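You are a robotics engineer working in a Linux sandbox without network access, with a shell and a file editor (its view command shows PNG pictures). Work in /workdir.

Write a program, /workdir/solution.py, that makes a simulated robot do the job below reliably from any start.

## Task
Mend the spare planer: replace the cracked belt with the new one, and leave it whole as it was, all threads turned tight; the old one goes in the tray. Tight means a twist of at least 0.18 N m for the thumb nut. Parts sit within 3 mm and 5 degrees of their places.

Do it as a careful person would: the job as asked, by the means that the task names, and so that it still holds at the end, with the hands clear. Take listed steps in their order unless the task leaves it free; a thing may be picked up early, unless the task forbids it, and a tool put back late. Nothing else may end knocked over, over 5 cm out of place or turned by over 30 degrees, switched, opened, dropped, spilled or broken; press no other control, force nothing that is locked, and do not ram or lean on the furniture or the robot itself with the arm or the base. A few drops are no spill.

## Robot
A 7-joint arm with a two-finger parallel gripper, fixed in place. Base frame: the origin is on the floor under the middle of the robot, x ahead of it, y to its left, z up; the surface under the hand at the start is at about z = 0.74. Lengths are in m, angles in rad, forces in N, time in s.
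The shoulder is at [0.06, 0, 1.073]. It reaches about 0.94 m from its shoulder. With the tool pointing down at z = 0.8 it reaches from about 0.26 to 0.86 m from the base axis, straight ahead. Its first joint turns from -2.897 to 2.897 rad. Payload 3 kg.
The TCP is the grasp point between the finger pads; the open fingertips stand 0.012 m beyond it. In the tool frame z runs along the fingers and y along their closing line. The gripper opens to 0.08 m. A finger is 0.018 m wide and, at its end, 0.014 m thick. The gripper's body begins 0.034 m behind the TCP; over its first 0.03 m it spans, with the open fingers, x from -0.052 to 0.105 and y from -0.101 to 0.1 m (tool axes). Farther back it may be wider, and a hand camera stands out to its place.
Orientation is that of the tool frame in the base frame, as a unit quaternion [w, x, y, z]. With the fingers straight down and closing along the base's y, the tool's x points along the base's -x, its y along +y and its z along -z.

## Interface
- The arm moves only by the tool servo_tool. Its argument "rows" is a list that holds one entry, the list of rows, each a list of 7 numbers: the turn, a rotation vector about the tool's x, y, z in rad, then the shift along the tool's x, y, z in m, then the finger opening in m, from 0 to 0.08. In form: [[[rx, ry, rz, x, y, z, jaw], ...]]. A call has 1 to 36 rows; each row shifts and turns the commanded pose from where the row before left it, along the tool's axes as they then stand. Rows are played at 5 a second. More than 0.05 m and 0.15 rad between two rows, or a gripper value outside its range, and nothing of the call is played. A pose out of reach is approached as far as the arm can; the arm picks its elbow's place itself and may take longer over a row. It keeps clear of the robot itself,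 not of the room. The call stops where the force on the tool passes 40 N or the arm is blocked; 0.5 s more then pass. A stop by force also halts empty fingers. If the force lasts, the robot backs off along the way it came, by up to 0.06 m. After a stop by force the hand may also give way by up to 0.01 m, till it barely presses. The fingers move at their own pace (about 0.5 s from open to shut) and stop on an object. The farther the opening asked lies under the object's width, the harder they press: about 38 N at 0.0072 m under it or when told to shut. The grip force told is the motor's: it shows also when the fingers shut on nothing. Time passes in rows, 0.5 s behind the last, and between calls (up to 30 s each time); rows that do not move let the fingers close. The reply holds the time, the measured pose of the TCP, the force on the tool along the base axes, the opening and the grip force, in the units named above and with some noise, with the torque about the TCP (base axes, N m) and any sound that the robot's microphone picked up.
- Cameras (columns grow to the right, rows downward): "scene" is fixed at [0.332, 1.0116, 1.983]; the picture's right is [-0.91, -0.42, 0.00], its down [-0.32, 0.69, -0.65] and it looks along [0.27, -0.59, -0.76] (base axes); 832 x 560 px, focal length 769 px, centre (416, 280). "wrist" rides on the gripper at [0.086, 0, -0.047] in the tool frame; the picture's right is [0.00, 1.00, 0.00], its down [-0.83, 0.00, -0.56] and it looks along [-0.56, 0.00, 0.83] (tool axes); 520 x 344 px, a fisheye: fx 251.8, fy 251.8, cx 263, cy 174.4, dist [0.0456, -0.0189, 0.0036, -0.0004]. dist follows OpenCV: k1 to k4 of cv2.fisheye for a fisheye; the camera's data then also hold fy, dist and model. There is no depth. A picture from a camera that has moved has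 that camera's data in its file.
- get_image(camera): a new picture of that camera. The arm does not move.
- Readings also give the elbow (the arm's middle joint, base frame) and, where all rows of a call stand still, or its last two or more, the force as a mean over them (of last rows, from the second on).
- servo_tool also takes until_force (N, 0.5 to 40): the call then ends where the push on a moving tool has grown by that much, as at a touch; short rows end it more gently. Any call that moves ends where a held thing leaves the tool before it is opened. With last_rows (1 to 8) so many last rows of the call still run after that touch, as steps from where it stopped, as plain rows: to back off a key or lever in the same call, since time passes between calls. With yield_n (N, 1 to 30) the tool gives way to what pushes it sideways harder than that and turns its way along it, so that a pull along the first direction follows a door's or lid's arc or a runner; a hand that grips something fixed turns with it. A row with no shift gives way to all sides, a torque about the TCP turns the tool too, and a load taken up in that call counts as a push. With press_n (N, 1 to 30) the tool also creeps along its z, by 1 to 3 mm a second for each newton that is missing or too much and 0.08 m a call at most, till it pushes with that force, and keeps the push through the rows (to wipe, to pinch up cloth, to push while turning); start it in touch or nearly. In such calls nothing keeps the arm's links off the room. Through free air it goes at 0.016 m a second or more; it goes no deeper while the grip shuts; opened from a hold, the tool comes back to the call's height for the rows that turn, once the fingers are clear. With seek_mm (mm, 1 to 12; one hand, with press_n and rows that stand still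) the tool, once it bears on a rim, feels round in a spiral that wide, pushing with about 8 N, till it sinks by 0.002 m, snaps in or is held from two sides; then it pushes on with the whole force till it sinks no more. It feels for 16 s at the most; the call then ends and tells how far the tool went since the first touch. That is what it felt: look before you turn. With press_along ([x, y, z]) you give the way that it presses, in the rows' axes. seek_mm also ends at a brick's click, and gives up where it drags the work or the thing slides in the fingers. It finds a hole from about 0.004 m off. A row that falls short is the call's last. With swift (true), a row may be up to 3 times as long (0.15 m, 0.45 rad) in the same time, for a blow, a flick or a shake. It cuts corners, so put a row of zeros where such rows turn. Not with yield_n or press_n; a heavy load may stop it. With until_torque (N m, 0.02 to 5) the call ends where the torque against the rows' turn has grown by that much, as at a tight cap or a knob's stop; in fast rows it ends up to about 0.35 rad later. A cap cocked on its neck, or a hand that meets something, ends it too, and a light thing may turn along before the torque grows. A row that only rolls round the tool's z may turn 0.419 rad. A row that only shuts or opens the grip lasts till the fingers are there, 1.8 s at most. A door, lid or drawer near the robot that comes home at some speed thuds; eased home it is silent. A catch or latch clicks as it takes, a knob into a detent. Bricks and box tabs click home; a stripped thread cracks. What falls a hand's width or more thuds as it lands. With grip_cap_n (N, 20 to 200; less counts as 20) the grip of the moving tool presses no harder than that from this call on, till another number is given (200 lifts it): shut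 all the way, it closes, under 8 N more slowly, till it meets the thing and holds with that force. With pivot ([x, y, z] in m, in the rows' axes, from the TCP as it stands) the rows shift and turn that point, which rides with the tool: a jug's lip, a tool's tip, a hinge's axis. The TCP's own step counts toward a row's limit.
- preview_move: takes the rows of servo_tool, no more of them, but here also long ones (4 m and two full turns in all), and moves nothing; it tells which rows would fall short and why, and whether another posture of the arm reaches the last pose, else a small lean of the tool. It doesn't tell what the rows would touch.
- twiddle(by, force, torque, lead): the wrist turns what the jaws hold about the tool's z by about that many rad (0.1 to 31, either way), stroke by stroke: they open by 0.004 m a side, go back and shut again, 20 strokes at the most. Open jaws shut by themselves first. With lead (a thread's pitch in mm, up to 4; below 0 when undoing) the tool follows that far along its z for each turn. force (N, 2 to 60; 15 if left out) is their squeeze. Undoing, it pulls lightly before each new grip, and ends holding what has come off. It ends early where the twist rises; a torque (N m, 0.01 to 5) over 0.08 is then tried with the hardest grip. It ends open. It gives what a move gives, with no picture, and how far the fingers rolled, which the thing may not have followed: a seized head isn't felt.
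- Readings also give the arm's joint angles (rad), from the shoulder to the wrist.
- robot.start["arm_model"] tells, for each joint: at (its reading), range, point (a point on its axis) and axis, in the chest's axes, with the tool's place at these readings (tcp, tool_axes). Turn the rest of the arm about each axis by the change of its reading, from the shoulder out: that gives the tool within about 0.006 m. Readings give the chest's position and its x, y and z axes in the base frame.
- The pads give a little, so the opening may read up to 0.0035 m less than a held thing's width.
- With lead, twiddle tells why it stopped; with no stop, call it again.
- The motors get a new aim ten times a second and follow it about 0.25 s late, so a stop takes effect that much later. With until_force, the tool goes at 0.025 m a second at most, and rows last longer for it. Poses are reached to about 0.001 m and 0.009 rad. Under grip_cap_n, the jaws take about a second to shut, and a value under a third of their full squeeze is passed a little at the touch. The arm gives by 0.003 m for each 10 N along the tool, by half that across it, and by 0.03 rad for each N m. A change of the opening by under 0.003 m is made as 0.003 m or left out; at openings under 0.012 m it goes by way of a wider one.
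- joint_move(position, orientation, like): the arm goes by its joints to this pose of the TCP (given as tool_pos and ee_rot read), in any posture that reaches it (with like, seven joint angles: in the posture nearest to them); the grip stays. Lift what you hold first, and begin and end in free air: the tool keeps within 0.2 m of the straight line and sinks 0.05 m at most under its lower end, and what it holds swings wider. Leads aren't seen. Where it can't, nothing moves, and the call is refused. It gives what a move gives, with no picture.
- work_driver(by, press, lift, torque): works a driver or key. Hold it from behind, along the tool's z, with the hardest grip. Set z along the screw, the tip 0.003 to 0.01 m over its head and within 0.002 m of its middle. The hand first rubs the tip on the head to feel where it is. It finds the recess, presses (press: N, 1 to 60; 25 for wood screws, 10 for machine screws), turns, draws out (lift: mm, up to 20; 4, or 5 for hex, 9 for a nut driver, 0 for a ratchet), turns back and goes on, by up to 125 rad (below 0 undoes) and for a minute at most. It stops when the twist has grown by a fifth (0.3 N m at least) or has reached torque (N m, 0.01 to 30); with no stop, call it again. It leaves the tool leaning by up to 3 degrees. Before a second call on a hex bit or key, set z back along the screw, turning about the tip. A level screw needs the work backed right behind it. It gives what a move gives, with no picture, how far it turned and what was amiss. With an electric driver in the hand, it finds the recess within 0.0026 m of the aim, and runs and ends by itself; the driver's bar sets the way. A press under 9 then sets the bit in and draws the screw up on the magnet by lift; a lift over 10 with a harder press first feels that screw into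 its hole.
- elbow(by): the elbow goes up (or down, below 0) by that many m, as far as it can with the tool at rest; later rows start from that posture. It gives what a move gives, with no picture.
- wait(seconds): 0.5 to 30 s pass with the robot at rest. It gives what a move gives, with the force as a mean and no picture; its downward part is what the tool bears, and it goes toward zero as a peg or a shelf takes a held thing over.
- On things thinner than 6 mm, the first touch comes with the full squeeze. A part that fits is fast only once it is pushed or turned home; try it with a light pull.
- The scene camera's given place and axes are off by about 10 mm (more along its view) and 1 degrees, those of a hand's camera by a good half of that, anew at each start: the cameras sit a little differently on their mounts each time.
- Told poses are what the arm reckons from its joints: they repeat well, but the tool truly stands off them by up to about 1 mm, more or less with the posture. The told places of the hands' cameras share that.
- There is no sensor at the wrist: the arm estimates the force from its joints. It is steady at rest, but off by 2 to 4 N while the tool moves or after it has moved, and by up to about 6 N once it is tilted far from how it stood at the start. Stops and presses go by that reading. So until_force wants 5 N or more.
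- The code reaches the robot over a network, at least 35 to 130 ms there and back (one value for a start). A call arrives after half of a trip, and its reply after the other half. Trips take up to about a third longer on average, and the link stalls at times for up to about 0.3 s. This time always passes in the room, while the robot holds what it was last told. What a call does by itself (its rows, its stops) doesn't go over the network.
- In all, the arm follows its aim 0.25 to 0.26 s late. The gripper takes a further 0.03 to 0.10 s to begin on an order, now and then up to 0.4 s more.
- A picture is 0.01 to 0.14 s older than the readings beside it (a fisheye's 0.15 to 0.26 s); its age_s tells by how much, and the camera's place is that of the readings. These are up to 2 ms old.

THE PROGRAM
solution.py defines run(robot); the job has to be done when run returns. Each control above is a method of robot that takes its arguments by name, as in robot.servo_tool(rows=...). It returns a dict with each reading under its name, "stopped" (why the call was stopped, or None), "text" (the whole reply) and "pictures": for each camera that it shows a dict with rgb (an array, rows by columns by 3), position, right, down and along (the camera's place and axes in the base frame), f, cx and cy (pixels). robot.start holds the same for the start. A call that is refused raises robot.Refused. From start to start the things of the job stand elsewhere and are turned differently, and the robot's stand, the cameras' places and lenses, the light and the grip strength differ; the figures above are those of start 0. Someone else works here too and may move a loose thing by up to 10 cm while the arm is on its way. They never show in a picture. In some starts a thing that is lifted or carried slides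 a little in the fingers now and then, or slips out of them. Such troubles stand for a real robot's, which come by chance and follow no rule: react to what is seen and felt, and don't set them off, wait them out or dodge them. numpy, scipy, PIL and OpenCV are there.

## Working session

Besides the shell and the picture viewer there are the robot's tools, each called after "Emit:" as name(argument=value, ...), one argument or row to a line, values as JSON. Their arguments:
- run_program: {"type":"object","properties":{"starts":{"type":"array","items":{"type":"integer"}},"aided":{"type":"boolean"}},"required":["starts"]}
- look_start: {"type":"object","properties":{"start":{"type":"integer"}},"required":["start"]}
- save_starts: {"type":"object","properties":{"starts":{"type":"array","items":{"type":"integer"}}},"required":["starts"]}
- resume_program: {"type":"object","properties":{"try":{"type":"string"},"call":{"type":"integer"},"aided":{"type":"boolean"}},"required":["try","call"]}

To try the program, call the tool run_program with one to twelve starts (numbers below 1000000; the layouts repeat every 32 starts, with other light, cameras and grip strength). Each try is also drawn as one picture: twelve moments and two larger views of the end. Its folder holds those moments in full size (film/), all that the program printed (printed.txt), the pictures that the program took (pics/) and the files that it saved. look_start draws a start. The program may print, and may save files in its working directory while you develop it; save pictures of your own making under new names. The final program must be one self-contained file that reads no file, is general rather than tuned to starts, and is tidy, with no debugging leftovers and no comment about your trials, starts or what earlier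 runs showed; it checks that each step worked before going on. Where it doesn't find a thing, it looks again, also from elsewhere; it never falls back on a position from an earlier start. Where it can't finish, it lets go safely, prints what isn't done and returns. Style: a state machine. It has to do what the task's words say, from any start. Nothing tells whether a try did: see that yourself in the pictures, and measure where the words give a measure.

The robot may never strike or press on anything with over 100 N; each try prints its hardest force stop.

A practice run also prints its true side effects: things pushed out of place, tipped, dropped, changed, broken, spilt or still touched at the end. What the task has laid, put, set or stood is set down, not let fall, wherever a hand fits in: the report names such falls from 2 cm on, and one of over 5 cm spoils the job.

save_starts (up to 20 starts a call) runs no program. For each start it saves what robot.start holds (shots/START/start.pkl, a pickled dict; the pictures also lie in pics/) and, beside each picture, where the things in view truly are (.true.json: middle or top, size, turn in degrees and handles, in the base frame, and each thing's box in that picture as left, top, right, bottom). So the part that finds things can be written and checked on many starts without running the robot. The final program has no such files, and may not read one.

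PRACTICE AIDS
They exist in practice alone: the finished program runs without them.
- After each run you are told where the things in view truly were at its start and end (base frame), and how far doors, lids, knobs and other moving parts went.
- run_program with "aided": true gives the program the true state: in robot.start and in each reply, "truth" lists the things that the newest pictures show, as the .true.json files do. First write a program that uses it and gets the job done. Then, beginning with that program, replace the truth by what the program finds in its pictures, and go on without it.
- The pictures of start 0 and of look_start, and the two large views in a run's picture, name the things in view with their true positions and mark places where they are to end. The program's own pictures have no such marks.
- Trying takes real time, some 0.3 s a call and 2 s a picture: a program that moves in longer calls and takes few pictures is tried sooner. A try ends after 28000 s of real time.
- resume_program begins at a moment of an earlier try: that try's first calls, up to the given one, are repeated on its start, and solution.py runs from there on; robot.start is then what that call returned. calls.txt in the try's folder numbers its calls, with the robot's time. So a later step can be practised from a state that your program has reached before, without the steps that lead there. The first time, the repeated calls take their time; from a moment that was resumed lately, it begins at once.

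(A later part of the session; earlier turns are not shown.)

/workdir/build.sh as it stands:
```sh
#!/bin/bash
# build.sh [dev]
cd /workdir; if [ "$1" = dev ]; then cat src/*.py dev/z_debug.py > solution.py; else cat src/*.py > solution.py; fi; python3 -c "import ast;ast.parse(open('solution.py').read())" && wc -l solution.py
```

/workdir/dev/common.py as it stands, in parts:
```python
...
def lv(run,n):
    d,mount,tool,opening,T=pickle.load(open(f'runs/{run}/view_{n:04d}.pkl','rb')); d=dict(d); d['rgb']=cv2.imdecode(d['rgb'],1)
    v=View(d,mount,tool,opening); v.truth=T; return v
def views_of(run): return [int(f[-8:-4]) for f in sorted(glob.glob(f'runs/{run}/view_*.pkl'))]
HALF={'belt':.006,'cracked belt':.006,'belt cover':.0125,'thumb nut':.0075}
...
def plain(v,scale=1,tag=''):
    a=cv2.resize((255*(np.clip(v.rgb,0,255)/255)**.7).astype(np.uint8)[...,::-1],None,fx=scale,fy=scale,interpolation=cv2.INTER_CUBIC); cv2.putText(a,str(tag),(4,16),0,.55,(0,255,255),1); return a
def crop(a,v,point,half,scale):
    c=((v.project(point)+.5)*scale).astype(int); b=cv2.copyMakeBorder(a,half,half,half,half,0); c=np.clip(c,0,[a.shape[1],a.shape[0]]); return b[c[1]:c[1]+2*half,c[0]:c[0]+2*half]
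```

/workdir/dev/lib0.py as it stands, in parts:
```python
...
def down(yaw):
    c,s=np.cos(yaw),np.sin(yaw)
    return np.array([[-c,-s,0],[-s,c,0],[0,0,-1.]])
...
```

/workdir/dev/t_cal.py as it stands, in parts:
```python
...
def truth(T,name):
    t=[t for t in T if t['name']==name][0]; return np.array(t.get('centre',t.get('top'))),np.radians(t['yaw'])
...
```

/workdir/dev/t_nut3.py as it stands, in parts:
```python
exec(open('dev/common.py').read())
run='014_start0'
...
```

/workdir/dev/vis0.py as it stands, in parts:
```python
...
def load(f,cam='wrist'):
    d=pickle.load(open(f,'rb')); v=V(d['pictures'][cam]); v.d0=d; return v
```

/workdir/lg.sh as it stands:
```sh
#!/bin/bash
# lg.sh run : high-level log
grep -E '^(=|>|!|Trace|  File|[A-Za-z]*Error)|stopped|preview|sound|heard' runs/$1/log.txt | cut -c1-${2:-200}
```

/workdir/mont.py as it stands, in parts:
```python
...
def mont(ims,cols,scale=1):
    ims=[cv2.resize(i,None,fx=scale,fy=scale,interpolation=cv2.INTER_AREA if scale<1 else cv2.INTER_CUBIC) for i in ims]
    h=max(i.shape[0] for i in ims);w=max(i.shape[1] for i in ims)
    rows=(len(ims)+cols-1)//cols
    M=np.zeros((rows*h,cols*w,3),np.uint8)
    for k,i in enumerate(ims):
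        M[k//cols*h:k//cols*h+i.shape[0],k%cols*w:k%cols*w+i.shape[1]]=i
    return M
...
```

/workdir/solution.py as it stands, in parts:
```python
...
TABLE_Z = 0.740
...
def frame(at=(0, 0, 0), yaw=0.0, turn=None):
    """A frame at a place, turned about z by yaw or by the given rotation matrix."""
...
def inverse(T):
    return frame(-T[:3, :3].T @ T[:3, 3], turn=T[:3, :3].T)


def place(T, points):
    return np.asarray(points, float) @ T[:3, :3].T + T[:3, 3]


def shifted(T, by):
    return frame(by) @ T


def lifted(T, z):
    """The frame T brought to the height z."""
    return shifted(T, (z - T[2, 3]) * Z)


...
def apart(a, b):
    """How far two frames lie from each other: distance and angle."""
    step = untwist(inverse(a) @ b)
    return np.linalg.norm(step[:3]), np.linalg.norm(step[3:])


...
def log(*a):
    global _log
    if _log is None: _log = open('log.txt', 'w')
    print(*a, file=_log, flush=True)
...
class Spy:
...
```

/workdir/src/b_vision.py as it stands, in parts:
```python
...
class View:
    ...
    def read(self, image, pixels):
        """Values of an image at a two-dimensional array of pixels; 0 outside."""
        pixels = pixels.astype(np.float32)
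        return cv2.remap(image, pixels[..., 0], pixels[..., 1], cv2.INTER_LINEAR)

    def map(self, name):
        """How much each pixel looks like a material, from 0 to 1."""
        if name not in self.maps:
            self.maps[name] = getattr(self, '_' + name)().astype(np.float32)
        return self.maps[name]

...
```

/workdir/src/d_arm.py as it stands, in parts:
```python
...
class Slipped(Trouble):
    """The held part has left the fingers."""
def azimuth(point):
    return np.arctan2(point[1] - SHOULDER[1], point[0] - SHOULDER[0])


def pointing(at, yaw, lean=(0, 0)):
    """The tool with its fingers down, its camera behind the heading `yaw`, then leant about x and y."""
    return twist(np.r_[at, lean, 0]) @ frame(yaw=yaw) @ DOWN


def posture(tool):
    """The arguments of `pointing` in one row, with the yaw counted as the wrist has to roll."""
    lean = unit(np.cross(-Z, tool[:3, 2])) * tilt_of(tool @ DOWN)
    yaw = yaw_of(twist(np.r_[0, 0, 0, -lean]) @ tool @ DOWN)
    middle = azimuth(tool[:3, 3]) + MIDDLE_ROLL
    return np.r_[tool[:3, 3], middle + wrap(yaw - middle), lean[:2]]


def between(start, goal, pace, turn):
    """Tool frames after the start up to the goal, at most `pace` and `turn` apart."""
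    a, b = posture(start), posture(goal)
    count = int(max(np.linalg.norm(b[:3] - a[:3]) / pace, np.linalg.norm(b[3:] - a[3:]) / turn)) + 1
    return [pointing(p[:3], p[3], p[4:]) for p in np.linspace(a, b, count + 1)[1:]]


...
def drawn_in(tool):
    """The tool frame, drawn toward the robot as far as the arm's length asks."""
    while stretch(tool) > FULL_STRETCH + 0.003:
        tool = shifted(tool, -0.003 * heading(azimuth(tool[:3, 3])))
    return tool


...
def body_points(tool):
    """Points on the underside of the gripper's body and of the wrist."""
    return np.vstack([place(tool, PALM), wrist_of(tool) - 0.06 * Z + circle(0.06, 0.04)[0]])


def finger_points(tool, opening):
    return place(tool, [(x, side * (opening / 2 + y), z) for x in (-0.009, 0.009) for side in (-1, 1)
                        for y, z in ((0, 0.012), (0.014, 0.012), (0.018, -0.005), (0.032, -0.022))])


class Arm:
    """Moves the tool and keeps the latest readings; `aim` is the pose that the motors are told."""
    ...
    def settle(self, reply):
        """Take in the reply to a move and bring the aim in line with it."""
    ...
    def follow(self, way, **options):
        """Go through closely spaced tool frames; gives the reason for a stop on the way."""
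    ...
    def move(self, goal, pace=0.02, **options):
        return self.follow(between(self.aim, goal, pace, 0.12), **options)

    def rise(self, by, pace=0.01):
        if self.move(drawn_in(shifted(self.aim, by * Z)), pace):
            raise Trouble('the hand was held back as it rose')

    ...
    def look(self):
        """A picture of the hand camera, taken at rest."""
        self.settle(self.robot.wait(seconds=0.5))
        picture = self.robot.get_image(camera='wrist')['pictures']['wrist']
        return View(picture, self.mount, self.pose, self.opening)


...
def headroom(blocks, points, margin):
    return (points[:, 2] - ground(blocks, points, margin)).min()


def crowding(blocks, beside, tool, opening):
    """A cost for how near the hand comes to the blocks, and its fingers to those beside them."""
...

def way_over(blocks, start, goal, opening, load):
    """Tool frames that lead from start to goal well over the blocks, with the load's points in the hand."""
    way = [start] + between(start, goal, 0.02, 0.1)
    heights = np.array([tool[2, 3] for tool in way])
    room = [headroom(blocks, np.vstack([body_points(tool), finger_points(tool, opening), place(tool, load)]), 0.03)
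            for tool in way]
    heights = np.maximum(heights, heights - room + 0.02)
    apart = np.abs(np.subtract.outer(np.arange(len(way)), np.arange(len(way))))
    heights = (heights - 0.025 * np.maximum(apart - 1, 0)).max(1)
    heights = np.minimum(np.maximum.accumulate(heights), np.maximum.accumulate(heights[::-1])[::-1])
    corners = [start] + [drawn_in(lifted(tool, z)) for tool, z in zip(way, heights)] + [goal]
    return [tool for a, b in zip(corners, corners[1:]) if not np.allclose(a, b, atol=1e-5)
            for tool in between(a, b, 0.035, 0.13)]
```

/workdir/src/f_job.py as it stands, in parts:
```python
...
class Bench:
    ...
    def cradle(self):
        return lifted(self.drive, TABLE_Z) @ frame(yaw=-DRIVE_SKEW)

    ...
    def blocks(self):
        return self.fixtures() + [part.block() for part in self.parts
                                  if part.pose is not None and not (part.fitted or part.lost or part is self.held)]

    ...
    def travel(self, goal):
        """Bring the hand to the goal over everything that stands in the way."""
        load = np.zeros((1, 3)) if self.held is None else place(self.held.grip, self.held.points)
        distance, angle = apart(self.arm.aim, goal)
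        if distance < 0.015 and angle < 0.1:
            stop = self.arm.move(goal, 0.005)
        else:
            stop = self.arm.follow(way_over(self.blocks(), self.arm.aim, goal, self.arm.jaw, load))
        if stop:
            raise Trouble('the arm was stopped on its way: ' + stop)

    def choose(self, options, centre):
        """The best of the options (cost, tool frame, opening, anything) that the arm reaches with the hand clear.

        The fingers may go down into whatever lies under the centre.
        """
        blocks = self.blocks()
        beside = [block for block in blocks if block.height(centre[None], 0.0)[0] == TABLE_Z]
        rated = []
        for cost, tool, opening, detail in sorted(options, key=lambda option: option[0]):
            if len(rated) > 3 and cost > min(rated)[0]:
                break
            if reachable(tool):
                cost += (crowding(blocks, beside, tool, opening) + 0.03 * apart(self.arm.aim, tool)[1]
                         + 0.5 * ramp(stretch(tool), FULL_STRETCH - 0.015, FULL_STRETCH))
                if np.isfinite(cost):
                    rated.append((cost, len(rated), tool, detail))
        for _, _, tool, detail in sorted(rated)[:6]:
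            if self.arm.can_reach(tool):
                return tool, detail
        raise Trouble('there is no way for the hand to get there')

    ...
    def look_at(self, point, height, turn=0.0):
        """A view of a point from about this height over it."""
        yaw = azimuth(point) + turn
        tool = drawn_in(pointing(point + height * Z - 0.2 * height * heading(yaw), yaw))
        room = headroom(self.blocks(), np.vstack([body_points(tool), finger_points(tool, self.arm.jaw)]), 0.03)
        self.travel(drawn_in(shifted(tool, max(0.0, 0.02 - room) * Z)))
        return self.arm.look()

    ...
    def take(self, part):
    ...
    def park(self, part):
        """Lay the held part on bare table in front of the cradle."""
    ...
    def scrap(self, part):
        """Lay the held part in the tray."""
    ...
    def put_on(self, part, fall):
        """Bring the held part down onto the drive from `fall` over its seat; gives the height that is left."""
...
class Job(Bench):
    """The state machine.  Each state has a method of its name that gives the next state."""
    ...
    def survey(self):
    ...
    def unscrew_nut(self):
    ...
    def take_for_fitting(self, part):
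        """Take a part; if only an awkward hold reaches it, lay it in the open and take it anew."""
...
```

```bash
cd /workdir && F='s/; the commanded pose.*//'; sed -n '/=== take_nut/,/=== tighten_nut/p' runs/020_start5/log.txt | sed -e "s/('belt', [^)]*), //; s/('belt cover', [^)]*), //; s/, ('cracked belt', [^)]*)//" -e "$F" | grep -E 'pic|^[>=!]|stopped' | cut -c1-170; tail -8 runs/020_start5/log.txt | cut -c1-200; cat > dev/t_nut.py <<'EOF'
exec(open('dev/common.py').read())
ims=[]; run=sys.argv[1]; name=sys.argv[2]; lo,hi=map(int,sys.argv[3].split('-')); sc=float(sys.argv[4])
for n in views_of(run):
    v=lv(run,n)
    if name in v.truth and lo<=n<=hi:
        c=np.array(v.truth[name]['centre'])
        if np.linalg.norm(v.eye-c)<0.33:
            ims.append(crop(plain(v,sc,n),v,c,160,sc).copy()); cv2.putText(ims[-1],f"{n} t{v.truth[name]['tilt']}",(4,16),0,.55,(0,255,255),1)
cv2.imwrite('v/a.png',mont(ims[:20],5))
EOF
python3 dev/t_nut.py 020_start5 'thumb nut' 56-290 3
```

```text
=== take_nut (call 194, cpu 6)
> choose ('[481.5 357.0 755.0 yaw 60.0 lean [ 0. -0.]]', 0.477, 0.0)
  #198 pic [('thumb nut', [0.481, 0.359, 0.752], -26.0, 90)]
> review ('thumb nut', '[482.3 358.9 740.0 yaw -0.0 tilt 0.0]', 0.45)
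=== start_nut (call 203, cpu 6)
  #206 pic [('thumb nut', [0.574, 0.477, 0.97], -43.0, 89)]
> inspect ('thumb nut', 'tool on part', '[3.0 5.2 28.5 yaw 60.0 lean [-50.6  29.2]]', 'part', '[588.7 492.4 953.1 yaw -27.5 tilt 58.4]', 0.4)
! put_on: the thumb nut has moved in the fingers
> choose ('[460.0 350.9 771.6 yaw 198.3 lean [  9.4 -46.8]]', 0.388, '')
  #211 pic [('thumb nut', [0.462, 0.352, 0.821], 123.0, 42)]
> inspect ('thumb nut', 'tool on part', '[-0.5 -1.0 18.3 yaw -300.0 lean [-2.2  1.3]]', 'part', '[471.8 354.2 808.2 yaw 128.8 tilt 45.3]', 0.56)
> choose ('[449.4 334.9 758.3 yaw 195.6 lean [ 0.7 -2.4]]', 0.432, '')
  #218 pic [('thumb nut', [0.451, 0.334, 0.752], 107.0, 90)]
> clings ('thumb nut', False)
  #222 pic [('thumb nut', [0.451, 0.334, 0.752], 107.0, 90)]
> review ('thumb nut', '[452.9 334.1 740.0 yaw 135.5 tilt 0.0]', 0.47)
=== take_nut (call 222, cpu 7)
> choose ('[452.9 334.1 755.0 yaw 195.5 lean [ 0. -0.]]', 0.442, 0.0)
  #226 pic [('thumb nut', [0.451, 0.334, 0.752], 107.0, 90)]
> review ('thumb nut', '[452.0 334.1 740.0 yaw 135.5 tilt 0.0]', 0.58)
=== start_nut (call 231, cpu 7)
  #234 pic [('thumb nut', [0.575, 0.477, 0.971], -44.0, 90)]
> inspect ('thumb nut', 'tool on part', '[-0.0 -0.0 14.2 yaw -300.0 lean [ 0.8 -0.5]]', 'part', '[574.2 476.8 959.8 yaw -14.5 tilt 0.6]', 0.39)
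  #236 servo 10 {'until_force': 6} t=543.8 p=[0.5739, 0.4774, 0.9484] F=[-3.3, 1.6, 0.5] w=0.0236 stopped in row 6: the force on the tool changed by as much as was asked
> put_on ('thumb nut', 10.5)
> choose ('[465.8 352.5 754.2 yaw 45.6 lean [ 0.6 -0.6]]', 0.46, '')
  #243 pic [('thumb nut', [0.466, 0.354, 0.801], -44.0, 90)]
> inspect ('thumb nut', 'tool on part', '[0.7 1.2 11.6 yaw 60.0 lean [-29.5  17. ]]', 'part', '[468.9 357.3 793.7 yaw -19.3 tilt 34.8]', 0.43)
> choose ('[449.3 333.7 755.0 yaw -44.4 lean [23.8 24.3]]', 0.467, '')
  #247 servo 8 {'until_force': 6} t=592.7 p=[0.4498, 0.3338, 0.7581] F=[-1.5, -2.3, -0.7] w=0.0232 stopped in row 8: the force on the tool changed by as much as was asked
  #250 pic [('thumb nut', [0.456, 0.327, 0.747], -121.0, 0)]
> clings ('thumb nut', False)
  #254 pic [('thumb nut', [0.456, 0.327, 0.747], -121.0, 0)]
  #257 pic [('thumb nut', [0.456, 0.327, 0.747], -121.0, 0)]
> locate ('thumb nut', '[457.4 328.0 740.0 yaw 0.0 tilt 0.0]')
> review ('thumb nut', '[457.4 328.0 740.0 yaw 0.0 tilt 0.0]', 0.89)
=== take_nut (call 257, cpu 8)
> choose ('[457.4 328.0 755.0 yaw 30.0 lean [ 0. -0.]]', 0.441, 0.0)
  #261 pic [('thumb nut', [0.456, 0.327, 0.747], -121.0, 0)]
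> review ('thumb nut', '[457.4 327.4 740.0 yaw 0.0 tilt 0.0]', 1.0)
=== start_nut (call 266, cpu 8)
  #269 pic [('thumb nut', [0.575, 0.475, 0.966], -114.0, 1)]
> inspect ('thumb nut', 'tool on part', '[-0.0 -0.0 15.0 yaw 30.0 lean [ 0.3 -0.4]]', 'part', '[575.5 476.2 959.0 yaw 15.4 tilt 0.4]', 0.4)
  #271 servo 10 {'until_force': 6} t=625.7 p=[0.5733, 0.4781, 0.9423] F=[-2.9, 0.8, 0.6] w=0.0236 stopped in row 10: the force on the tool changed by as much as was asked
  #272 servo 5 {'press_n': 6, 'seek_mm': 3} t=630.0 p=[0.5737, 0.4786, 0.9422] F=[-3.9, -0.3, -0.4] w=0.0236 the tool went since the first touch: [0.0005, 0.0006, 0.0] st
> put_on ('thumb nut', 6.2)
=== tighten_nut (call 272, cpu 8)
  #281 pic [('belt', [0.576, 0.477, 0.907], -31.0, 0), ('belt cover', [0.577, 0.477, 0.908], -31.0, 0), ('thumb nut', [0.574, 0.478, 0.928], -136.0, 0), ('cracked belt', [0.796, 0.283, 0.75], 2.0, 0)]
  #282 servo 16  t=809.2 p=[0.574, 0.4773, 0.9814] F=[-1.8, -0.7, -0.3] w=0.0445
  #284 pic [('belt', [0.576, 0.477, 0.907], -31.0, 0), ('belt cover', [0.577, 0.477, 0.908], -31.0, 0), ('thumb nut', [0.574, 0.478, 0.928], -136.0, 0), ('cracked belt', [0.796, 0.283, 0.75], 2.0, 0)]
  #285 servo 16  t=814.2 p=[0.5569, 0.4876, 0.9803] F=[-0.6, -2.3, 0.6] w=0.0445
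  #287 pic [('belt', [0.576, 0.477, 0.907], -31.0, 0), ('belt cover', [0.577, 0.477, 0.908], -31.0, 0), ('thumb nut', [0.574, 0.478, 0.928], -136.0, 0), ('cracked belt', [0.796, 0.283, 0.75], 2.0, 0)]
> review_drive ('[574.7 477.9 896.0 yaw 149.5 tilt 0.0]', 0.85)
> is_seated ('thumb nut', True, '[574.8 477.8 920.8 yaw 149.6 tilt 0.0]', '[574.7 477.9 921.0 yaw 149.5 tilt 0.0]')
  #288 servo 6  t=817.3 p=[0.5569, 0.4869, 1.0951] F=[-2.3, 0.3, -1.2] w=0.0445
```

View /workdir/v/a.png

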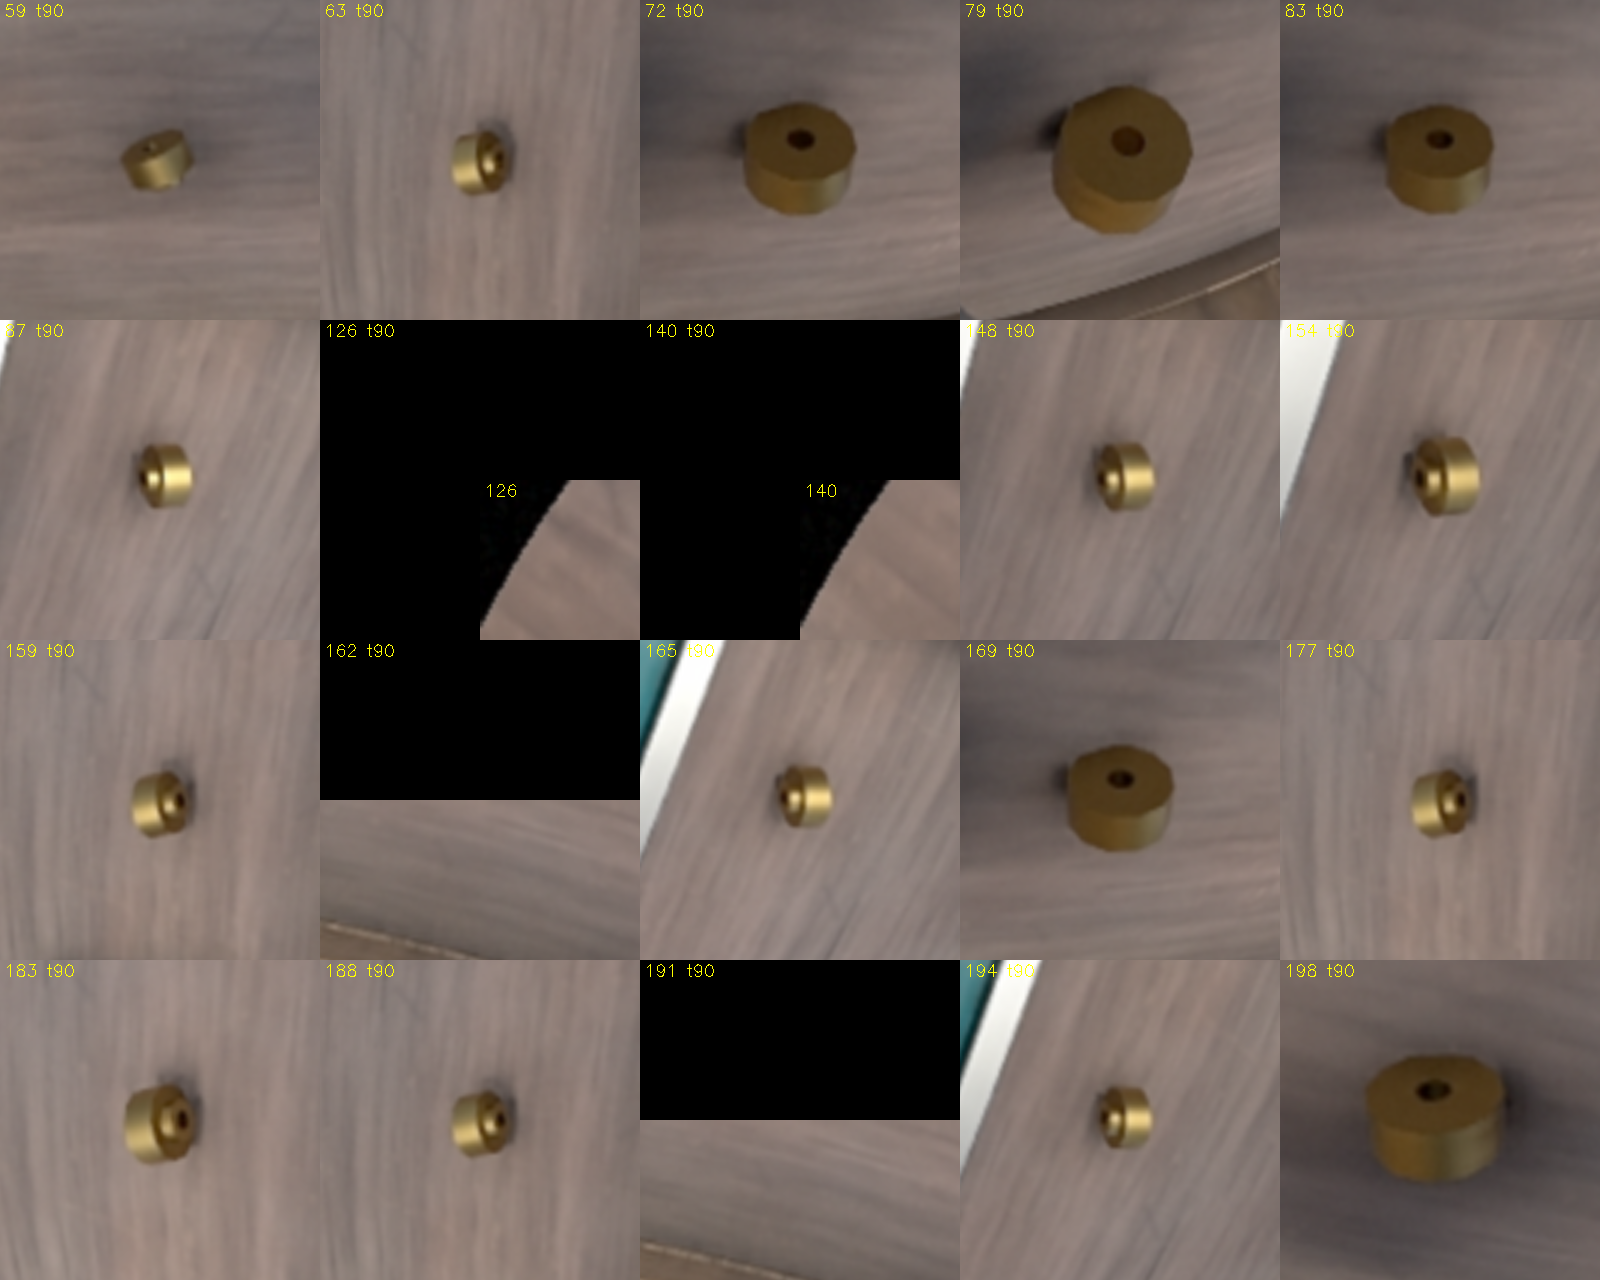

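```bash
cd /workdir
cat > dev/t_moves.py <<'EOF'
exec(open('dev/common.py').read())
for run in sys.argv[1:]:
    last={}
    for n in views_of(run):
        T=pickle.load(open(f'runs/{run}/view_{n:04d}.pkl','rb'))[4]
        for k,t in T.items():
            c=np.array(t.get('centre',t.get('top')))
            if k in last and c[2]<.757 and last[k][1][2]<.757 and np.linalg.norm(c-last[k][1])>.006 or (k in last and k not in HALF and np.linalg.norm(c-last[k][1])>.004): print(run,k,last[k],'->',n,c)
            last[k]=(n,c)
print(T.keys())
EOF
python3 dev/t_moves.py 014_start0 014_start28 020_start{1,2,3,4,5,6}; for s in 1 4 6; do ./lg.sh 020_start$s 150 | grep -E "locate|inspect|seated|put_on"; echo; done
```

```text
014_start28 belt (116, array([0.782, 0.079, 0.746])) -> 124 [0.663 0.156 0.746]
020_start1 belt (123, array([0.797, 0.268, 0.746])) -> 131 [0.577 0.313 0.746]
020_start2 offcut (119, array([1.173, 0.479, 0.752])) -> 123 [1.112 0.42  0.754]
020_start2 belt (127, array([0.393, 0.8  , 0.746])) -> 135 [0.191 0.64  0.746]
020_start4 belt (125, array([0.51 , 0.622, 0.746])) -> 133 [0.331 0.549 0.746]
020_start5 belt (114, array([0.409, 0.642, 0.746])) -> 122 [0.25  0.586 0.746]
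020_start5 belt (126, array([0.25 , 0.586, 0.746])) -> 136 [0.268 0.583 0.746]
020_start6 belt (124, array([0.781, 0.205, 0.746])) -> 132 [0.639 0.271 0.746]
dict_keys(['belt', 'belt cover', 'thumb nut', 'cracked belt', 'service scrap', 'spare planer', 'tray', 'leaflet'])
> locate ('new belt', '[800.9 269.5 740.0 yaw 6.6 tilt 0.0]')
> inspect ('thumb nut', 'tool on part', '[0.0 0.0 16.8 yaw 240.0 lean [-1.6  0.9]]', 'part', '[577.4 23.0 788.2 yaw 150.7 tilt 1.8]', 0.8)
> inspect ('belt cover', 'tool on part', '[-2.5 0.0 23.7 yaw 361.5 lean [ 0.  -0.5]]', 'part', '[578.7 -97.3 789.5 yaw -0.7 tilt 0.4]', 0.97)
> inspect ('cracked belt', 'tool on part', '[17.8 14.8 14.9 yaw 356.5 lean [-0.1 -0.8]]', 'part', '[763.0 -268.8 793.1 yaw -28.6 tilt 0.8]', 0.7)
> locate ('new belt', '[580.2 313.1 740.0 yaw -16.5 tilt 0.0]')
> inspect ('new belt', 'tool on part', '[16.9 -14.8 15.1 yaw 3.6 lean [ 0.1 -1. ]]', 'part', '[743.5 34.9 940.5 yaw 105.3 tilt 0.9]', 0.91)
> put_on ('new belt', 0.8)
> is_seated ('new belt', True, '[743.8 34.0 901.9 yaw 103.8 tilt 0.6]', '[743.7 33.7 901.0 yaw 104.4 tilt 0.0]')
> inspect ('belt cover', 'tool on part', '[-2.7 -0.0 24.4 yaw -1.2 lean [-0.  -0.3]]', 'part', '[743.6 33.7 943.3 yaw 105.6 tilt 0.4]', 0.99)
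> put_on ('belt cover', -1.1)
> is_seated ('belt cover', True, '[742.9 33.1 895.9 yaw 104.8 tilt 0.3]', '[743.0 33.1 896.0 yaw 104.8 tilt 0.0]')
> inspect ('thumb nut', 'tool on part', '[-0.0 -0.0 15.1 yaw -120.0 lean [ 0.8 -0.5]]', 'part', '[743.7 33.3 958.6 yaw 121.0 tilt 0.6]', 0.82)
> put_on ('thumb nut', 5.6)
> is_seated ('thumb nut', True, '[743.3 33.6 921.1 yaw 104.8 tilt 0.0]', '[743.2 33.5 921.0 yaw 104.4 tilt 0.0]')

> locate ('new belt', '[512.1 623.2 740.0 yaw 29.7 tilt 0.0]')
> inspect ('thumb nut', 'tool on part', '[-0.0 -0.0 16.1 yaw -120.0 lean [ 1.5 -0.9]]', 'part', '[534.3 353.8 788.7 yaw 135.2 tilt 2.0]', 0.84)
> inspect ('belt cover', 'tool on part', '[-4.7 0.0 23.6 yaw 180.0 lean [-0.  -0.8]]', 'part', '[615.9 267.5 790.0 yaw -135.2 tilt 0.8]', 0.79)
> inspect ('cracked belt', 'tool on part', '[16.9 14.8 14.1 yaw 356.6 lean [-0.  -0.1]]', 'part', '[851.9 284.0 802.8 yaw -179.7 tilt 10.1]', 0.61)
> locate ('new belt', '[332.4 550.3 740.0 yaw 11.7 tilt 0.0]')
> inspect ('new belt', 'tool on part', '[18.7 -14.7 14.1 yaw 5.3 lean [-0.1  0.9]]', 'part', '[642.4 476.1 940.4 yaw 148.1 tilt 1.1]', 0.83)
> put_on ('new belt', 1.3)
> is_seated ('new belt', True, '[641.6 477.0 901.8 yaw 149.8 tilt 0.5]', '[642.0 477.0 901.0 yaw 149.5 tilt 0.0]')
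> inspect ('belt cover', 'tool on part', '[-1.9 -0.0 23.6 yaw -181.3 lean [-0.   0.4]]', 'part', '[642.0 476.6 943.4 yaw 150.7 tilt 0.4]', 0.67)
> put_on ('belt cover', -0.8)
> is_seated ('belt cover', True, '[642.1 476.4 896.0 yaw 149.4 tilt 0.4]', '[642.2 476.5 896.0 yaw 149.4 tilt 0.0]')
> inspect ('thumb nut', 'tool on part', '[-0.0 0.0 14.5 yaw 300.0 lean [-0.1 -0. ]]', 'part', '[641.9 476.0 959.9 yaw 105.4 tilt 0.1]', 0.86)
> put_on ('thumb nut', 6.0)
> is_seated ('thumb nut', True, '[642.2 476.7 921.2 yaw 149.4 tilt 0.0]', '[642.3 476.5 921.0 yaw 149.3 tilt 0.0]')

> locate ('new belt', '[783.3 203.7 740.0 yaw -54.5 tilt 0.0]')
> inspect ('thumb nut', 'tool on part', '[0.0 0.0 16.3 yaw 240.0 lean [-0.3  0.2]]', 'part', '[627.4 -28.3 788.4 yaw 90.7 tilt 0.7]', 0.71)
> inspect ('belt cover', 'tool on part', '[-5.0 0.0 23.4 yaw 178.6 lean [-0.  -0.9]]', 'part', '[627.3 -150.7 790.1 yaw -177.9 tilt 1.0]', 0.79)
> inspect ('cracked belt', 'tool on part', '[18.0 14.8 15.0 yaw 356.1 lean [-0.1 -0.9]]', 'part', '[814.0 -311.1 798.4 yaw 136.4 tilt 6.0]', 0.59)
> locate ('new belt', '[641.3 270.6 740.0 yaw -29.2 tilt 0.0]')
> inspect ('new belt', 'tool on part', '[18.5 -14.7 13.2 yaw 4.7 lean [-0.1  0.9]]', 'part', '[792.4 -18.4 941.3 yaw 103.5 tilt 0.7]', 0.9)
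> put_on ('new belt', 1.6)
> is_seated ('new belt', True, '[792.0 -18.7 902.1 yaw 104.7 tilt 0.5]', '[792.4 -18.2 901.0 yaw 104.6 tilt 0.0]')
> inspect ('belt cover', 'tool on part', '[-2.3 -0.0 24.8 yaw -181.3 lean [0.  1.1]]', 'part', '[792.9 -18.5 942.7 yaw 105.9 tilt 1.1]', 0.66)
> put_on ('belt cover', 1.2)
> is_seated ('belt cover', False, '[792.7 -18.3 898.2 yaw 103.9 tilt 2.4]', '[792.4 -18.2 896.0 yaw 104.6 tilt 0.0]')
> inspect ('belt cover', 'tool on part', '[-3.4 -0.0 24.5 yaw 1.0 lean [ 0.  -1.7]]', 'part', '[792.2 -18.8 942.6 yaw 103.5 tilt 1.8]', 0.68)
> put_on ('belt cover', -0.8)
> is_seated ('belt cover', True, '[792.8 -17.7 896.0 yaw 104.6 tilt 0.5]', '[792.9 -17.7 896.0 yaw 104.7 tilt 0.0]')
> inspect ('thumb nut', 'tool on part', '[0.0 -0.0 14.5 yaw -60.0 lean [-0.7 -0.4]]', 'part', '[792.2 -18.0 959.4 yaw 60.6 tilt 0.8]', 0.71)
> put_on ('thumb nut', 6.4)
> is_seated ('thumb nut', True, '[792.9 -17.1 921.0 yaw 104.7 tilt 0.0]', '[792.9 -17.2 921.0 yaw 105.3 tilt 0.0]')
```

```bash
cd /workdir && cat > dev/sub.py <<'EOF'
def sub(f,a,b,n=1):
    s=open(f).read(); assert s.count(a)>=1,(f,a); open(f,'w').write(s.replace(a,b) if n==0 else s.replace(a,b,n))
def between_(f,a,b,new):
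    s=open(f).read(); i=s.index(a); j=s.index(b,i) if b else len(s); open(f,'w').write(s[:i]+new+s[j:])
EOF
python3 - <<'EOF'
exec(open('dev/sub.py').read())
sub('src/d_arm.py','''def way_over(blocks, start, goal, opening, load):
    """Tool frames that lead from start to goal well over the blocks, with the load's points in the hand."""
    way = [start] + between(start, goal, 0.02, 0.1)
''','''def way_over(blocks, stations, opening, load):
    """Tool frames that lead by the stations well over the blocks, with the load's points in the hand."""
    start, goal = stations[0], stations[-1]
    way = [start] + [tool for a, b in zip(stations, stations[1:]) for tool in between(a, b, 0.02, 0.12)]
''')
sub('src/f_job.py','''        """Bring the hand to the goal over everything that stands in the way."""
        load = np.zeros((1, 3)) if self.held is None else place(self.held.grip, self.held.points)
        distance, angle = apart(self.arm.aim, goal)
        if distance < 0.015 and angle < 0.1:
            stop = self.arm.move(goal, 0.005)
        else:
            stop = self.arm.follow(way_over(self.blocks(), self.arm.aim, goal, self.arm.jaw, load))
''','''        """Bring the hand to the goal over everything in the way; a load passes in front of the cradle."""
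        stations, load = [self.arm.aim, goal], np.zeros((1, 3))
        if self.held is not None:
            load = place(self.held.grip, self.held.points)
            low, high = sorted(stations, key=lambda tool: tool[2, 3])
            (x, y, _), (_, far, _) = place(inverse(self.cradle), [high[:3, 3], low[:3, 3]])
            if x > -0.1 and abs(y) < 0.17 and abs(far) > 0.17:
                front = self.cradle[:3, :3] @ [-0.14 - x, 0.25 * (far - y), 0]
                stations.insert(1, lifted(shifted(high, front), low[2, 3]))
        distance, angle = apart(self.arm.aim, goal)
        if distance < 0.015 and angle < 0.1:
            stop = self.arm.move(goal, 0.005)
        else:
            stop = self.arm.follow(way_over(self.blocks(), stations, self.arm.jaw, load))
''')
sub('src/f_job.py','''                cost += (crowding(blocks, beside, tool, opening) + 0.03 * apart(self.arm.aim, tool)[1]
''','''                roll = abs(posture(tool)[3] - posture(self.arm.aim)[3])
                cost += (crowding(blocks, beside, tool, opening) + (0.03 if self.held is None else 0.12) * roll
''')
EOF
cat > dev/z_drop.py <<'EOF'


# ======== dev: drop parts and collect pictures
import random
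_rng = random.Random()
_follow = Arm.follow
_job = []
def _dropping(self, way, **options):
    job = _job[0]
    if job.held is not None and job.armed and len(way) > 7 and not options:
        job.armed = False
        k = _rng.randrange(0, min(len(way) - 1, 33))
        if _rng.random() < .5: k = _rng.randrange(0, 7) if way[0][2, 3] > way[-1][2, 3] else max(0, len(way) - _rng.randrange(2, 9))
        while k > 33:
            _follow(self, way[:20]); way = way[20:]; k -= 20
        rows = self.rows(way[:k + 2])
        for r in rows[k:]: r[6] = min(.08, self.opening + .008)
        self.least_opening = None; self.jaw = rows[-1][6]
        rep = self.robot.servo_tool(rows=[rows]); self.aim = way[k + 1]; self.settle(rep)
        log('DROP', job.held.name, k, len(way), 'at', (place(inverse(job.cradle), (way[k] @ job.held.grip)[:3, 3]) * 1e3).round())
        raise Slipped('dropped')
    return _follow(self, way, **options)
Arm.follow = _dropping
_init = Job.__init__
def _new(self, robot):
    _init(self, robot); self.armed = False; _job.append(self)
Job.__init__ = _new
EOF
cat > dev/z_data.py <<'EOF'
def collect(self, part, act):
    self.armed = True
    try: act(); log('NOT DROPPED'); return
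    except Slipped: pass
    part.pose, part.lost, self.held = self.arm.pose @ part.grip, True, None
    self.arm.jaw = 0.08; self.arm.rise(0.04)
    name = 'belt' if part is self.new_belt else part.name
    self.look_at(lifted(part.pose, TABLE_Z)[:3, 3], 0.26)
    if name not in self.robot.truth: self.robot.get_image(camera='scene')
    if name not in self.robot.truth: log('LANDED', name, 'unseen'); return
    t = self.robot.truth[name]; c = np.array(t['centre']); first = self.robot.n
    for ahead, left in ((-0.05, 0.08), (-0.05, -0.08), (0.04, 0)):
        yaw = azimuth(c)
        tool = drawn_in(pointing(c + 0.16 * Z + frame(yaw=yaw)[:3, :3] @ [ahead, left, 0], yaw))
        room = headroom(self.blocks(), np.vstack([body_points(tool), finger_points(tool, self.arm.jaw)]), 0.03)
        self.travel(drawn_in(shifted(tool, max(0.0, 0.04 - room) * Z))); self.arm.look()
    log('LANDED', name, (place(inverse(self.cradle), c) * 1e3).round(), 'tilt', t['tilt'], 'views', first, self.robot.n)
def run(robot):
    j = Job(Spy(robot))
    try:
        j.survey(); j.unscrew_nut()
        collect(j, j.nut, lambda: j.park(j.nut))
        j.take(j.cover); collect(j, j.cover, lambda: j.park(j.cover))
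        j.take(j.old_belt); collect(j, j.old_belt, lambda: j.scrap(j.old_belt))
        j.take_for_fitting(j.new_belt); collect(j, j.new_belt, lambda: j.put_on(j.new_belt, .02))
    except Exception:
        log(traceback.format_exc())
EOF
./build.sh dev; cat dev/z_drop.py dev/z_data.py >> solution.py
```

```text
1570 solution.py
```

Emit:
run_program(
  starts=[7,8,9,10,11,13,14,15,16,17],
  aided=true,
)

```text
start 7: the program ran to its end; ended at 307 s after 98 calls; force stops 0; side effects: service cover is still touched; picture: runs/021_start7/film.png
truly, at the start (base frame, m): belt middle [0.717, 0.323, 0.746], turned -10.0 degrees; belt cover middle [0.744, -0.02, 0.908], turned -76.0 degrees; thumb nut middle [0.743, -0.017, 0.928], turned -90.0 degrees; service scrap top [0.768, -0.31, 0.744], turned -88.0 degrees; spare planer middle [0.792, -0.035, 0.846], turned -90.0 degrees
truly, at the end (base frame, m): belt middle [0.717, 0.323, 0.746], turned -10.0 degrees; belt cover middle [0.744, -0.02, 0.908], turned -76.0 degrees; thumb nut middle [0.44, -0.057, 0.747], turned 64.0 degrees; service scrap top [0.768, -0.31, 0.744], turned -88.0 degrees; spare planer middle [0.792, -0.035, 0.846], turned -90.0 degrees; tray middle [0.768, -0.31, 0.755], turned -88.0 degrees; leaflet middle [1.007, 0.302, 0.873], turned -92.0 degrees

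start 8: the program ran to its end; ended at 300 s after 96 calls; force stops 0; side effects: none; picture: runs/021_start8/film.png
truly, at the start (base frame, m): belt middle [0.77, 0.27, 0.746], turned 111.0 degrees; belt cover middle [0.694, -0.02, 0.908], turned -76.0 degrees; thumb nut middle [0.693, -0.017, 0.928], turned -90.0 degrees; service scrap top [0.718, -0.31, 0.744], turned -88.0 degrees
truly, at the end (base frame, m): belt middle [0.77, 0.27, 0.746], turned 111.0 degrees; belt cover middle [0.694, -0.02, 0.913], turned -74.0 degrees; thumb nut middle [0.526, -0.02, 0.747], turned -147.0 degrees; service scrap top [0.718, -0.31, 0.744], turned -88.0 degrees; spare planer middle [0.742, -0.035, 0.846], turned -90.0 degrees; tray middle [0.718, -0.31, 0.755], turned -88.0 degrees

start 9: the program ran to its end; ended at 385 s after 140 calls; force stops 0; side effects: service nut on the floor; service worn belt was dropped, not set down; picture: runs/021_start9/film.png
truly, at the start (base frame, m): belt middle [0.728, -0.329, 0.746], turned 66.0 degrees; belt cover middle [0.547, -0.575, 0.908], turned -121.0 degrees; thumb nut middle [0.549, -0.573, 0.928], turned -135.0 degrees; service scrap top [0.36, -0.797, 0.744], turned -133.0 degrees
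truly, at the end (base frame, m): belt middle [0.427, -0.321, 0.746], turned -160.0 degrees; belt cover middle [0.338, -0.495, 0.752], turned -97.0 degrees; cracked belt middle [0.174, -0.592, 0.746], turned -36.0 degrees; service scrap top [0.36, -0.797, 0.744], turned -133.0 degrees; spare planer middle [0.571, -0.62, 0.846], turned -135.0 degrees

start 10: the program ran to its end; ended at 396 s after 158 calls; force stops 0; side effects: service worn belt was dropped, not set down; picture: runs/021_start10/film.png
truly, at the start (base frame, m): belt middle [0.813, 0.198, 0.746], turned -45.0 degrees; belt cover middle [0.744, -0.02, 0.908], turned -76.0 degrees; thumb nut middle [0.743, -0.017, 0.928], turned -90.0 degrees; service scrap top [0.768, -0.31, 0.744], turned -88.0 degrees
truly, at the end (base frame, m): belt middle [0.607, 0.23, 0.746], turned -25.0 degrees; belt cover middle [0.584, -0.146, 0.752], turned -2.0 degrees; thumb nut middle [0.579, -0.154, 0.772], turned 41.0 degrees; cracked belt middle [0.647, -0.004, 0.746], turned -107.0 degrees; service scrap top [0.768, -0.31, 0.744], turned -88.0 degrees; spare planer middle [0.791, -0.035, 0.846], turned -90.0 degrees; leaflet middle [1.046, 0.346, 0.873], turned -87.0 degrees

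start 11: the program ran to its end; ended at 347 s after 131 calls; force stops 0; side effects: none; picture: runs/021_start11/film.png
truly, at the start (base frame, m): belt middle [0.71, 0.247, 0.746], turned -175.0 degrees; belt cover middle [0.744, -0.07, 0.908], turned -76.0 degrees; thumb nut middle [0.743, -0.067, 0.928], turned -90.0 degrees; service scrap top [0.768, -0.36, 0.744], turned -88.0 degrees
truly, at the end (base frame, m): belt middle [0.676, 0.089, 0.758], turned -135.0 degrees; belt cover middle [0.488, -0.187, 0.752], turned -131.0 degrees; cracked belt middle [0.737, -0.075, 0.919], turned -79.0 degrees; service scrap top [0.768, -0.36, 0.744], turned -88.0 degrees; spare planer middle [0.792, -0.085, 0.846], turned -90.0 degrees; leaflet middle [1.06, 0.26, 0.873], turned -79.0 degrees

start 13: the program ran to its end; ended at 362 s after 131 calls; force stops 0; side effects: service worn belt was dropped, not set down; picture: runs/021_start13/film.png
truly, at the start (base frame, m): belt middle [0.659, 0.175, 0.746], turned 46.0 degrees; belt cover middle [0.744, -0.12, 0.908], turned -76.0 degrees; thumb nut middle [0.743, -0.117, 0.928], turned -90.0 degrees; service scrap top [0.768, -0.41, 0.744], turned -88.0 degrees
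truly, at the end (base frame, m): belt middle [0.516, -0.244, 0.757], turned -23.0 degrees; belt cover middle [0.59, -0.234, 0.752], turned -16.0 degrees; thumb nut middle [0.671, -0.096, 0.747], turned -75.0 degrees; cracked belt middle [0.643, -0.161, 0.746], turned -67.0 degrees; service scrap top [0.768, -0.41, 0.744], turned -88.0 degrees; spare planer middle [0.792, -0.134, 0.846], turned -90.0 degrees; tray middle [0.768, -0.41, 0.755], turned -88.0 degrees

start 14: the program ran to its end; ended at 392 s after 97 calls; force stops 0; side effects: none; picture: runs/021_start14/film.png
truly, at the start (base frame, m): belt middle [0.793, 0.273, 0.746], turned 125.0 degrees; belt cover middle [0.744, -0.02, 0.908], turned -76.0 degrees; thumb nut middle [0.743, -0.017, 0.928], turned -90.0 degrees; service scrap top [0.768, -0.31, 0.744], turned -88.0 degrees
truly, at the end (base frame, m): belt middle [0.793, 0.273, 0.746], turned 125.0 degrees; belt cover middle [0.734, -0.033, 0.919], turned -73.0 degrees; thumb nut middle [0.53, 0.091, 0.752], turned 133.0 degrees; cracked belt middle [0.744, -0.021, 0.907], turned -76.0 degrees; service scrap top [0.768, -0.31, 0.744], turned -88.0 degrees; spare planer middle [0.792, -0.035, 0.846], turned -90.0 degrees; tray middle [0.768, -0.31, 0.755], turned -88.0 degrees

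start 15: the program ran to its end; ended at 433 s after 124 calls; force stops 0; side effects: service worn belt was dropped, not set down; picture: runs/021_start15/film.png
truly, at the start (base frame, m): belt middle [0.679, 0.426, 0.746], turned 36.0 degrees; belt cover middle [0.744, 0.03, 0.908], turned -76.0 degrees; thumb nut middle [0.743, 0.033, 0.928], turned -90.0 degrees; service scrap top [0.768, -0.26, 0.744], turned -88.0 degrees
truly, at the end (base frame, m):

start 16: the program ran to its end; ended at 379 s after 131 calls; force stops 0; side effects: service worn belt was dropped, not set down; picture: runs/021_start16/film.png
truly, at the start (base frame, m): belt middle [0.748, 0.352, 0.746], turned 161.0 degrees; belt cover middle [0.794, -0.02, 0.908], turned -76.0 degrees; thumb nut middle [0.793, -0.017, 0.928], turned -90.0 degrees; service scrap top [0.818, -0.31, 0.744], turned -88.0 degrees
truly, at the end (base frame, m):

start 17: the program ran to its end; ended at 438 s after 57 calls; force stops 0; side effects: none; picture: runs/021_start17/film.png
truly, at the start (base frame, m): belt middle [0.818, 0.107, 0.746], turned -68.0 degrees; belt cover middle [0.694, -0.12, 0.908], turned -76.0 degrees; thumb nut middle [0.693, -0.117, 0.928], turned -90.0 degrees; service scrap top [0.718, -0.41, 0.744], turned -88.0 degrees
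truly, at the end (base frame, m): belt middle [0.818, 0.107, 0.746], turned -68.0 degrees; belt cover middle [0.693, -0.119, 0.908], turned -76.0 degrees; thumb nut middle [0.692, -0.116, 0.934], turned 10.0 degrees; service scrap top [0.718, -0.41, 0.744], turned -88.0 degrees; spare planer middle [0.741, -0.134, 0.846], turned -90.0 degrees; tray middle [0.718, -0.41, 0.755], turned -88.0 degrees
```

```bash
cd /workdir; for d in runs/021_*; do echo $d; grep -E "^(DROP|LANDED|NOT|!|[A-Za-z]*Error|Trouble|Slipped)" $d/log.txt | grep -v dropped$ | cut -c1-150; done
```

```text
runs/021_start10
DROP thumb nut 2 17 at [-30.  -2. 216.]
LANDED thumb nut [-13.   0. 191.] tilt 29 views 66 75
DROP belt cover 13 17 at [-165. -130.  126.]
LANDED belt cover [-159. -126.   12.] tilt 0 views 90 99
DROP cracked belt 3 29 at [-33. -21. 216.]
LANDED cracked belt [-95.  14.   6.] tilt 180 views 114 123
DROP new belt 2 23 at [-139.  237.  102.]
LANDED belt [-135.  248.    6.] tilt 0 views 149 158
runs/021_start11
DROP thumb nut 6 17 at [-88.  -4. 176.]
LANDED thumb nut unseen
DROP belt cover 5 17 at [-64. -50. 216.]
LANDED belt cover [-255. -118.   12.] tilt 0 views 75 84
DROP cracked belt 2 29 at [-22. -14. 216.]
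LANDED cracked belt [ -5.  -8. 179.] tilt 29 views 99 108
DROP new belt 8 27 at [-83. 165. 176.]
LANDED belt [-66. 156.  18.] tilt 90 views 122 131
runs/021_start13
DROP thumb nut 4 17 at [-59.  -3. 216.]
LANDED thumb nut [-72.  22.   7.] tilt 180 views 59 68
DROP belt cover 12 17 at [-152. -120.  151.]
LANDED belt cover [-154. -116.   12.] tilt 0 views 83 92
DROP cracked belt 9 29 at [-99. -62. 178.]
LANDED cracked belt unseen
DROP new belt 27 32 at [-37.  17. 216.]
LANDED belt [-228. -127.   17.] tilt 48 views 122 131
runs/021_start14
DROP thumb nut 3 16 at [-58.  -4. 216.]
LANDED thumb nut [-212.  108.   12.] tilt 90 views 60 69
DROP belt cover 2 17 at [-26. -20. 216.]
LANDED belt cover [ -8. -17. 179.] tilt 28 views 84 93
! review_drive: the drive is not where it was
! review: the drive is not where it was
runs/021_start15
DROP thumb nut 8 16 at [-132.   -7.  167.]
LANDED thumb nut [-128.   -6.    7.] tilt 0 views 60 69
DROP belt cover 6 17 at [-76. -60. 216.]
LANDED belt cover [ -94. -153.   12.] tilt 0 views 84 93
DROP cracked belt 6 30 at [-66. -42. 216.]
LANDED cracked belt unseen
DROP new belt 25 29 at [-22.  16. 216.]
LANDED belt unseen
runs/021_start16
DROP thumb nut 6 17 at [-88.  -5. 176.]
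LANDED thumb nut [-86.  -7.   7.] tilt 0 views 59 68
DROP belt cover 4 17 at [-51. -40. 216.]
LANDED belt cover [-281. -147.   12.] tilt 180 views 83 92
DROP cracked belt 3 29 at [-33. -22. 216.]
LANDED cracked belt [-82.  21.   6.] tilt 180 views 107 116
DROP new belt 27 31 at [-25.  14. 216.]
LANDED belt unseen
runs/021_start17
runs/021_start7
DROP thumb nut 2 17 at [-28.  -2. 216.]
LANDED thumb nut [-303.  -37.    7.] tilt 0 views 59 68
DROP belt cover 1 17 at [-13. -10. 216.]
LANDED belt cover [  1.  -3. 168.] tilt 0 views 83 92
runs/021_start8
DROP thumb nut 4 17 at [-58.  -3. 216.]
LANDED thumb nut [-167.   -2.    7.] tilt 180 views 59 68
DROP belt cover 1 17 at [-12. -10. 216.]
LANDED belt cover [  1.  -4. 173.] tilt 0 views 83 92
! review_drive: the drive is not where it was
! review: the drive is not where it was
runs/021_start9
DROP thumb nut 0 17 at [  0.   1. 216.]
LANDED thumb nut [ -1.   1. 194.] tilt 0 views 59 68
DROP belt cover 5 17 at [-64. -50. 216.]
LANDED belt cover [-204.  -93.   12.] tilt 180 views 83 92
DROP cracked belt 15 28 at [ -81. -139.  182.]
LANDED cracked belt [-252. -276.    6.] tilt 0 views 107 116
DROP new belt 15 19 at [-25.  11. 216.]
LANDED belt [-264.   94.    6.] tilt 180 views 131 140
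```

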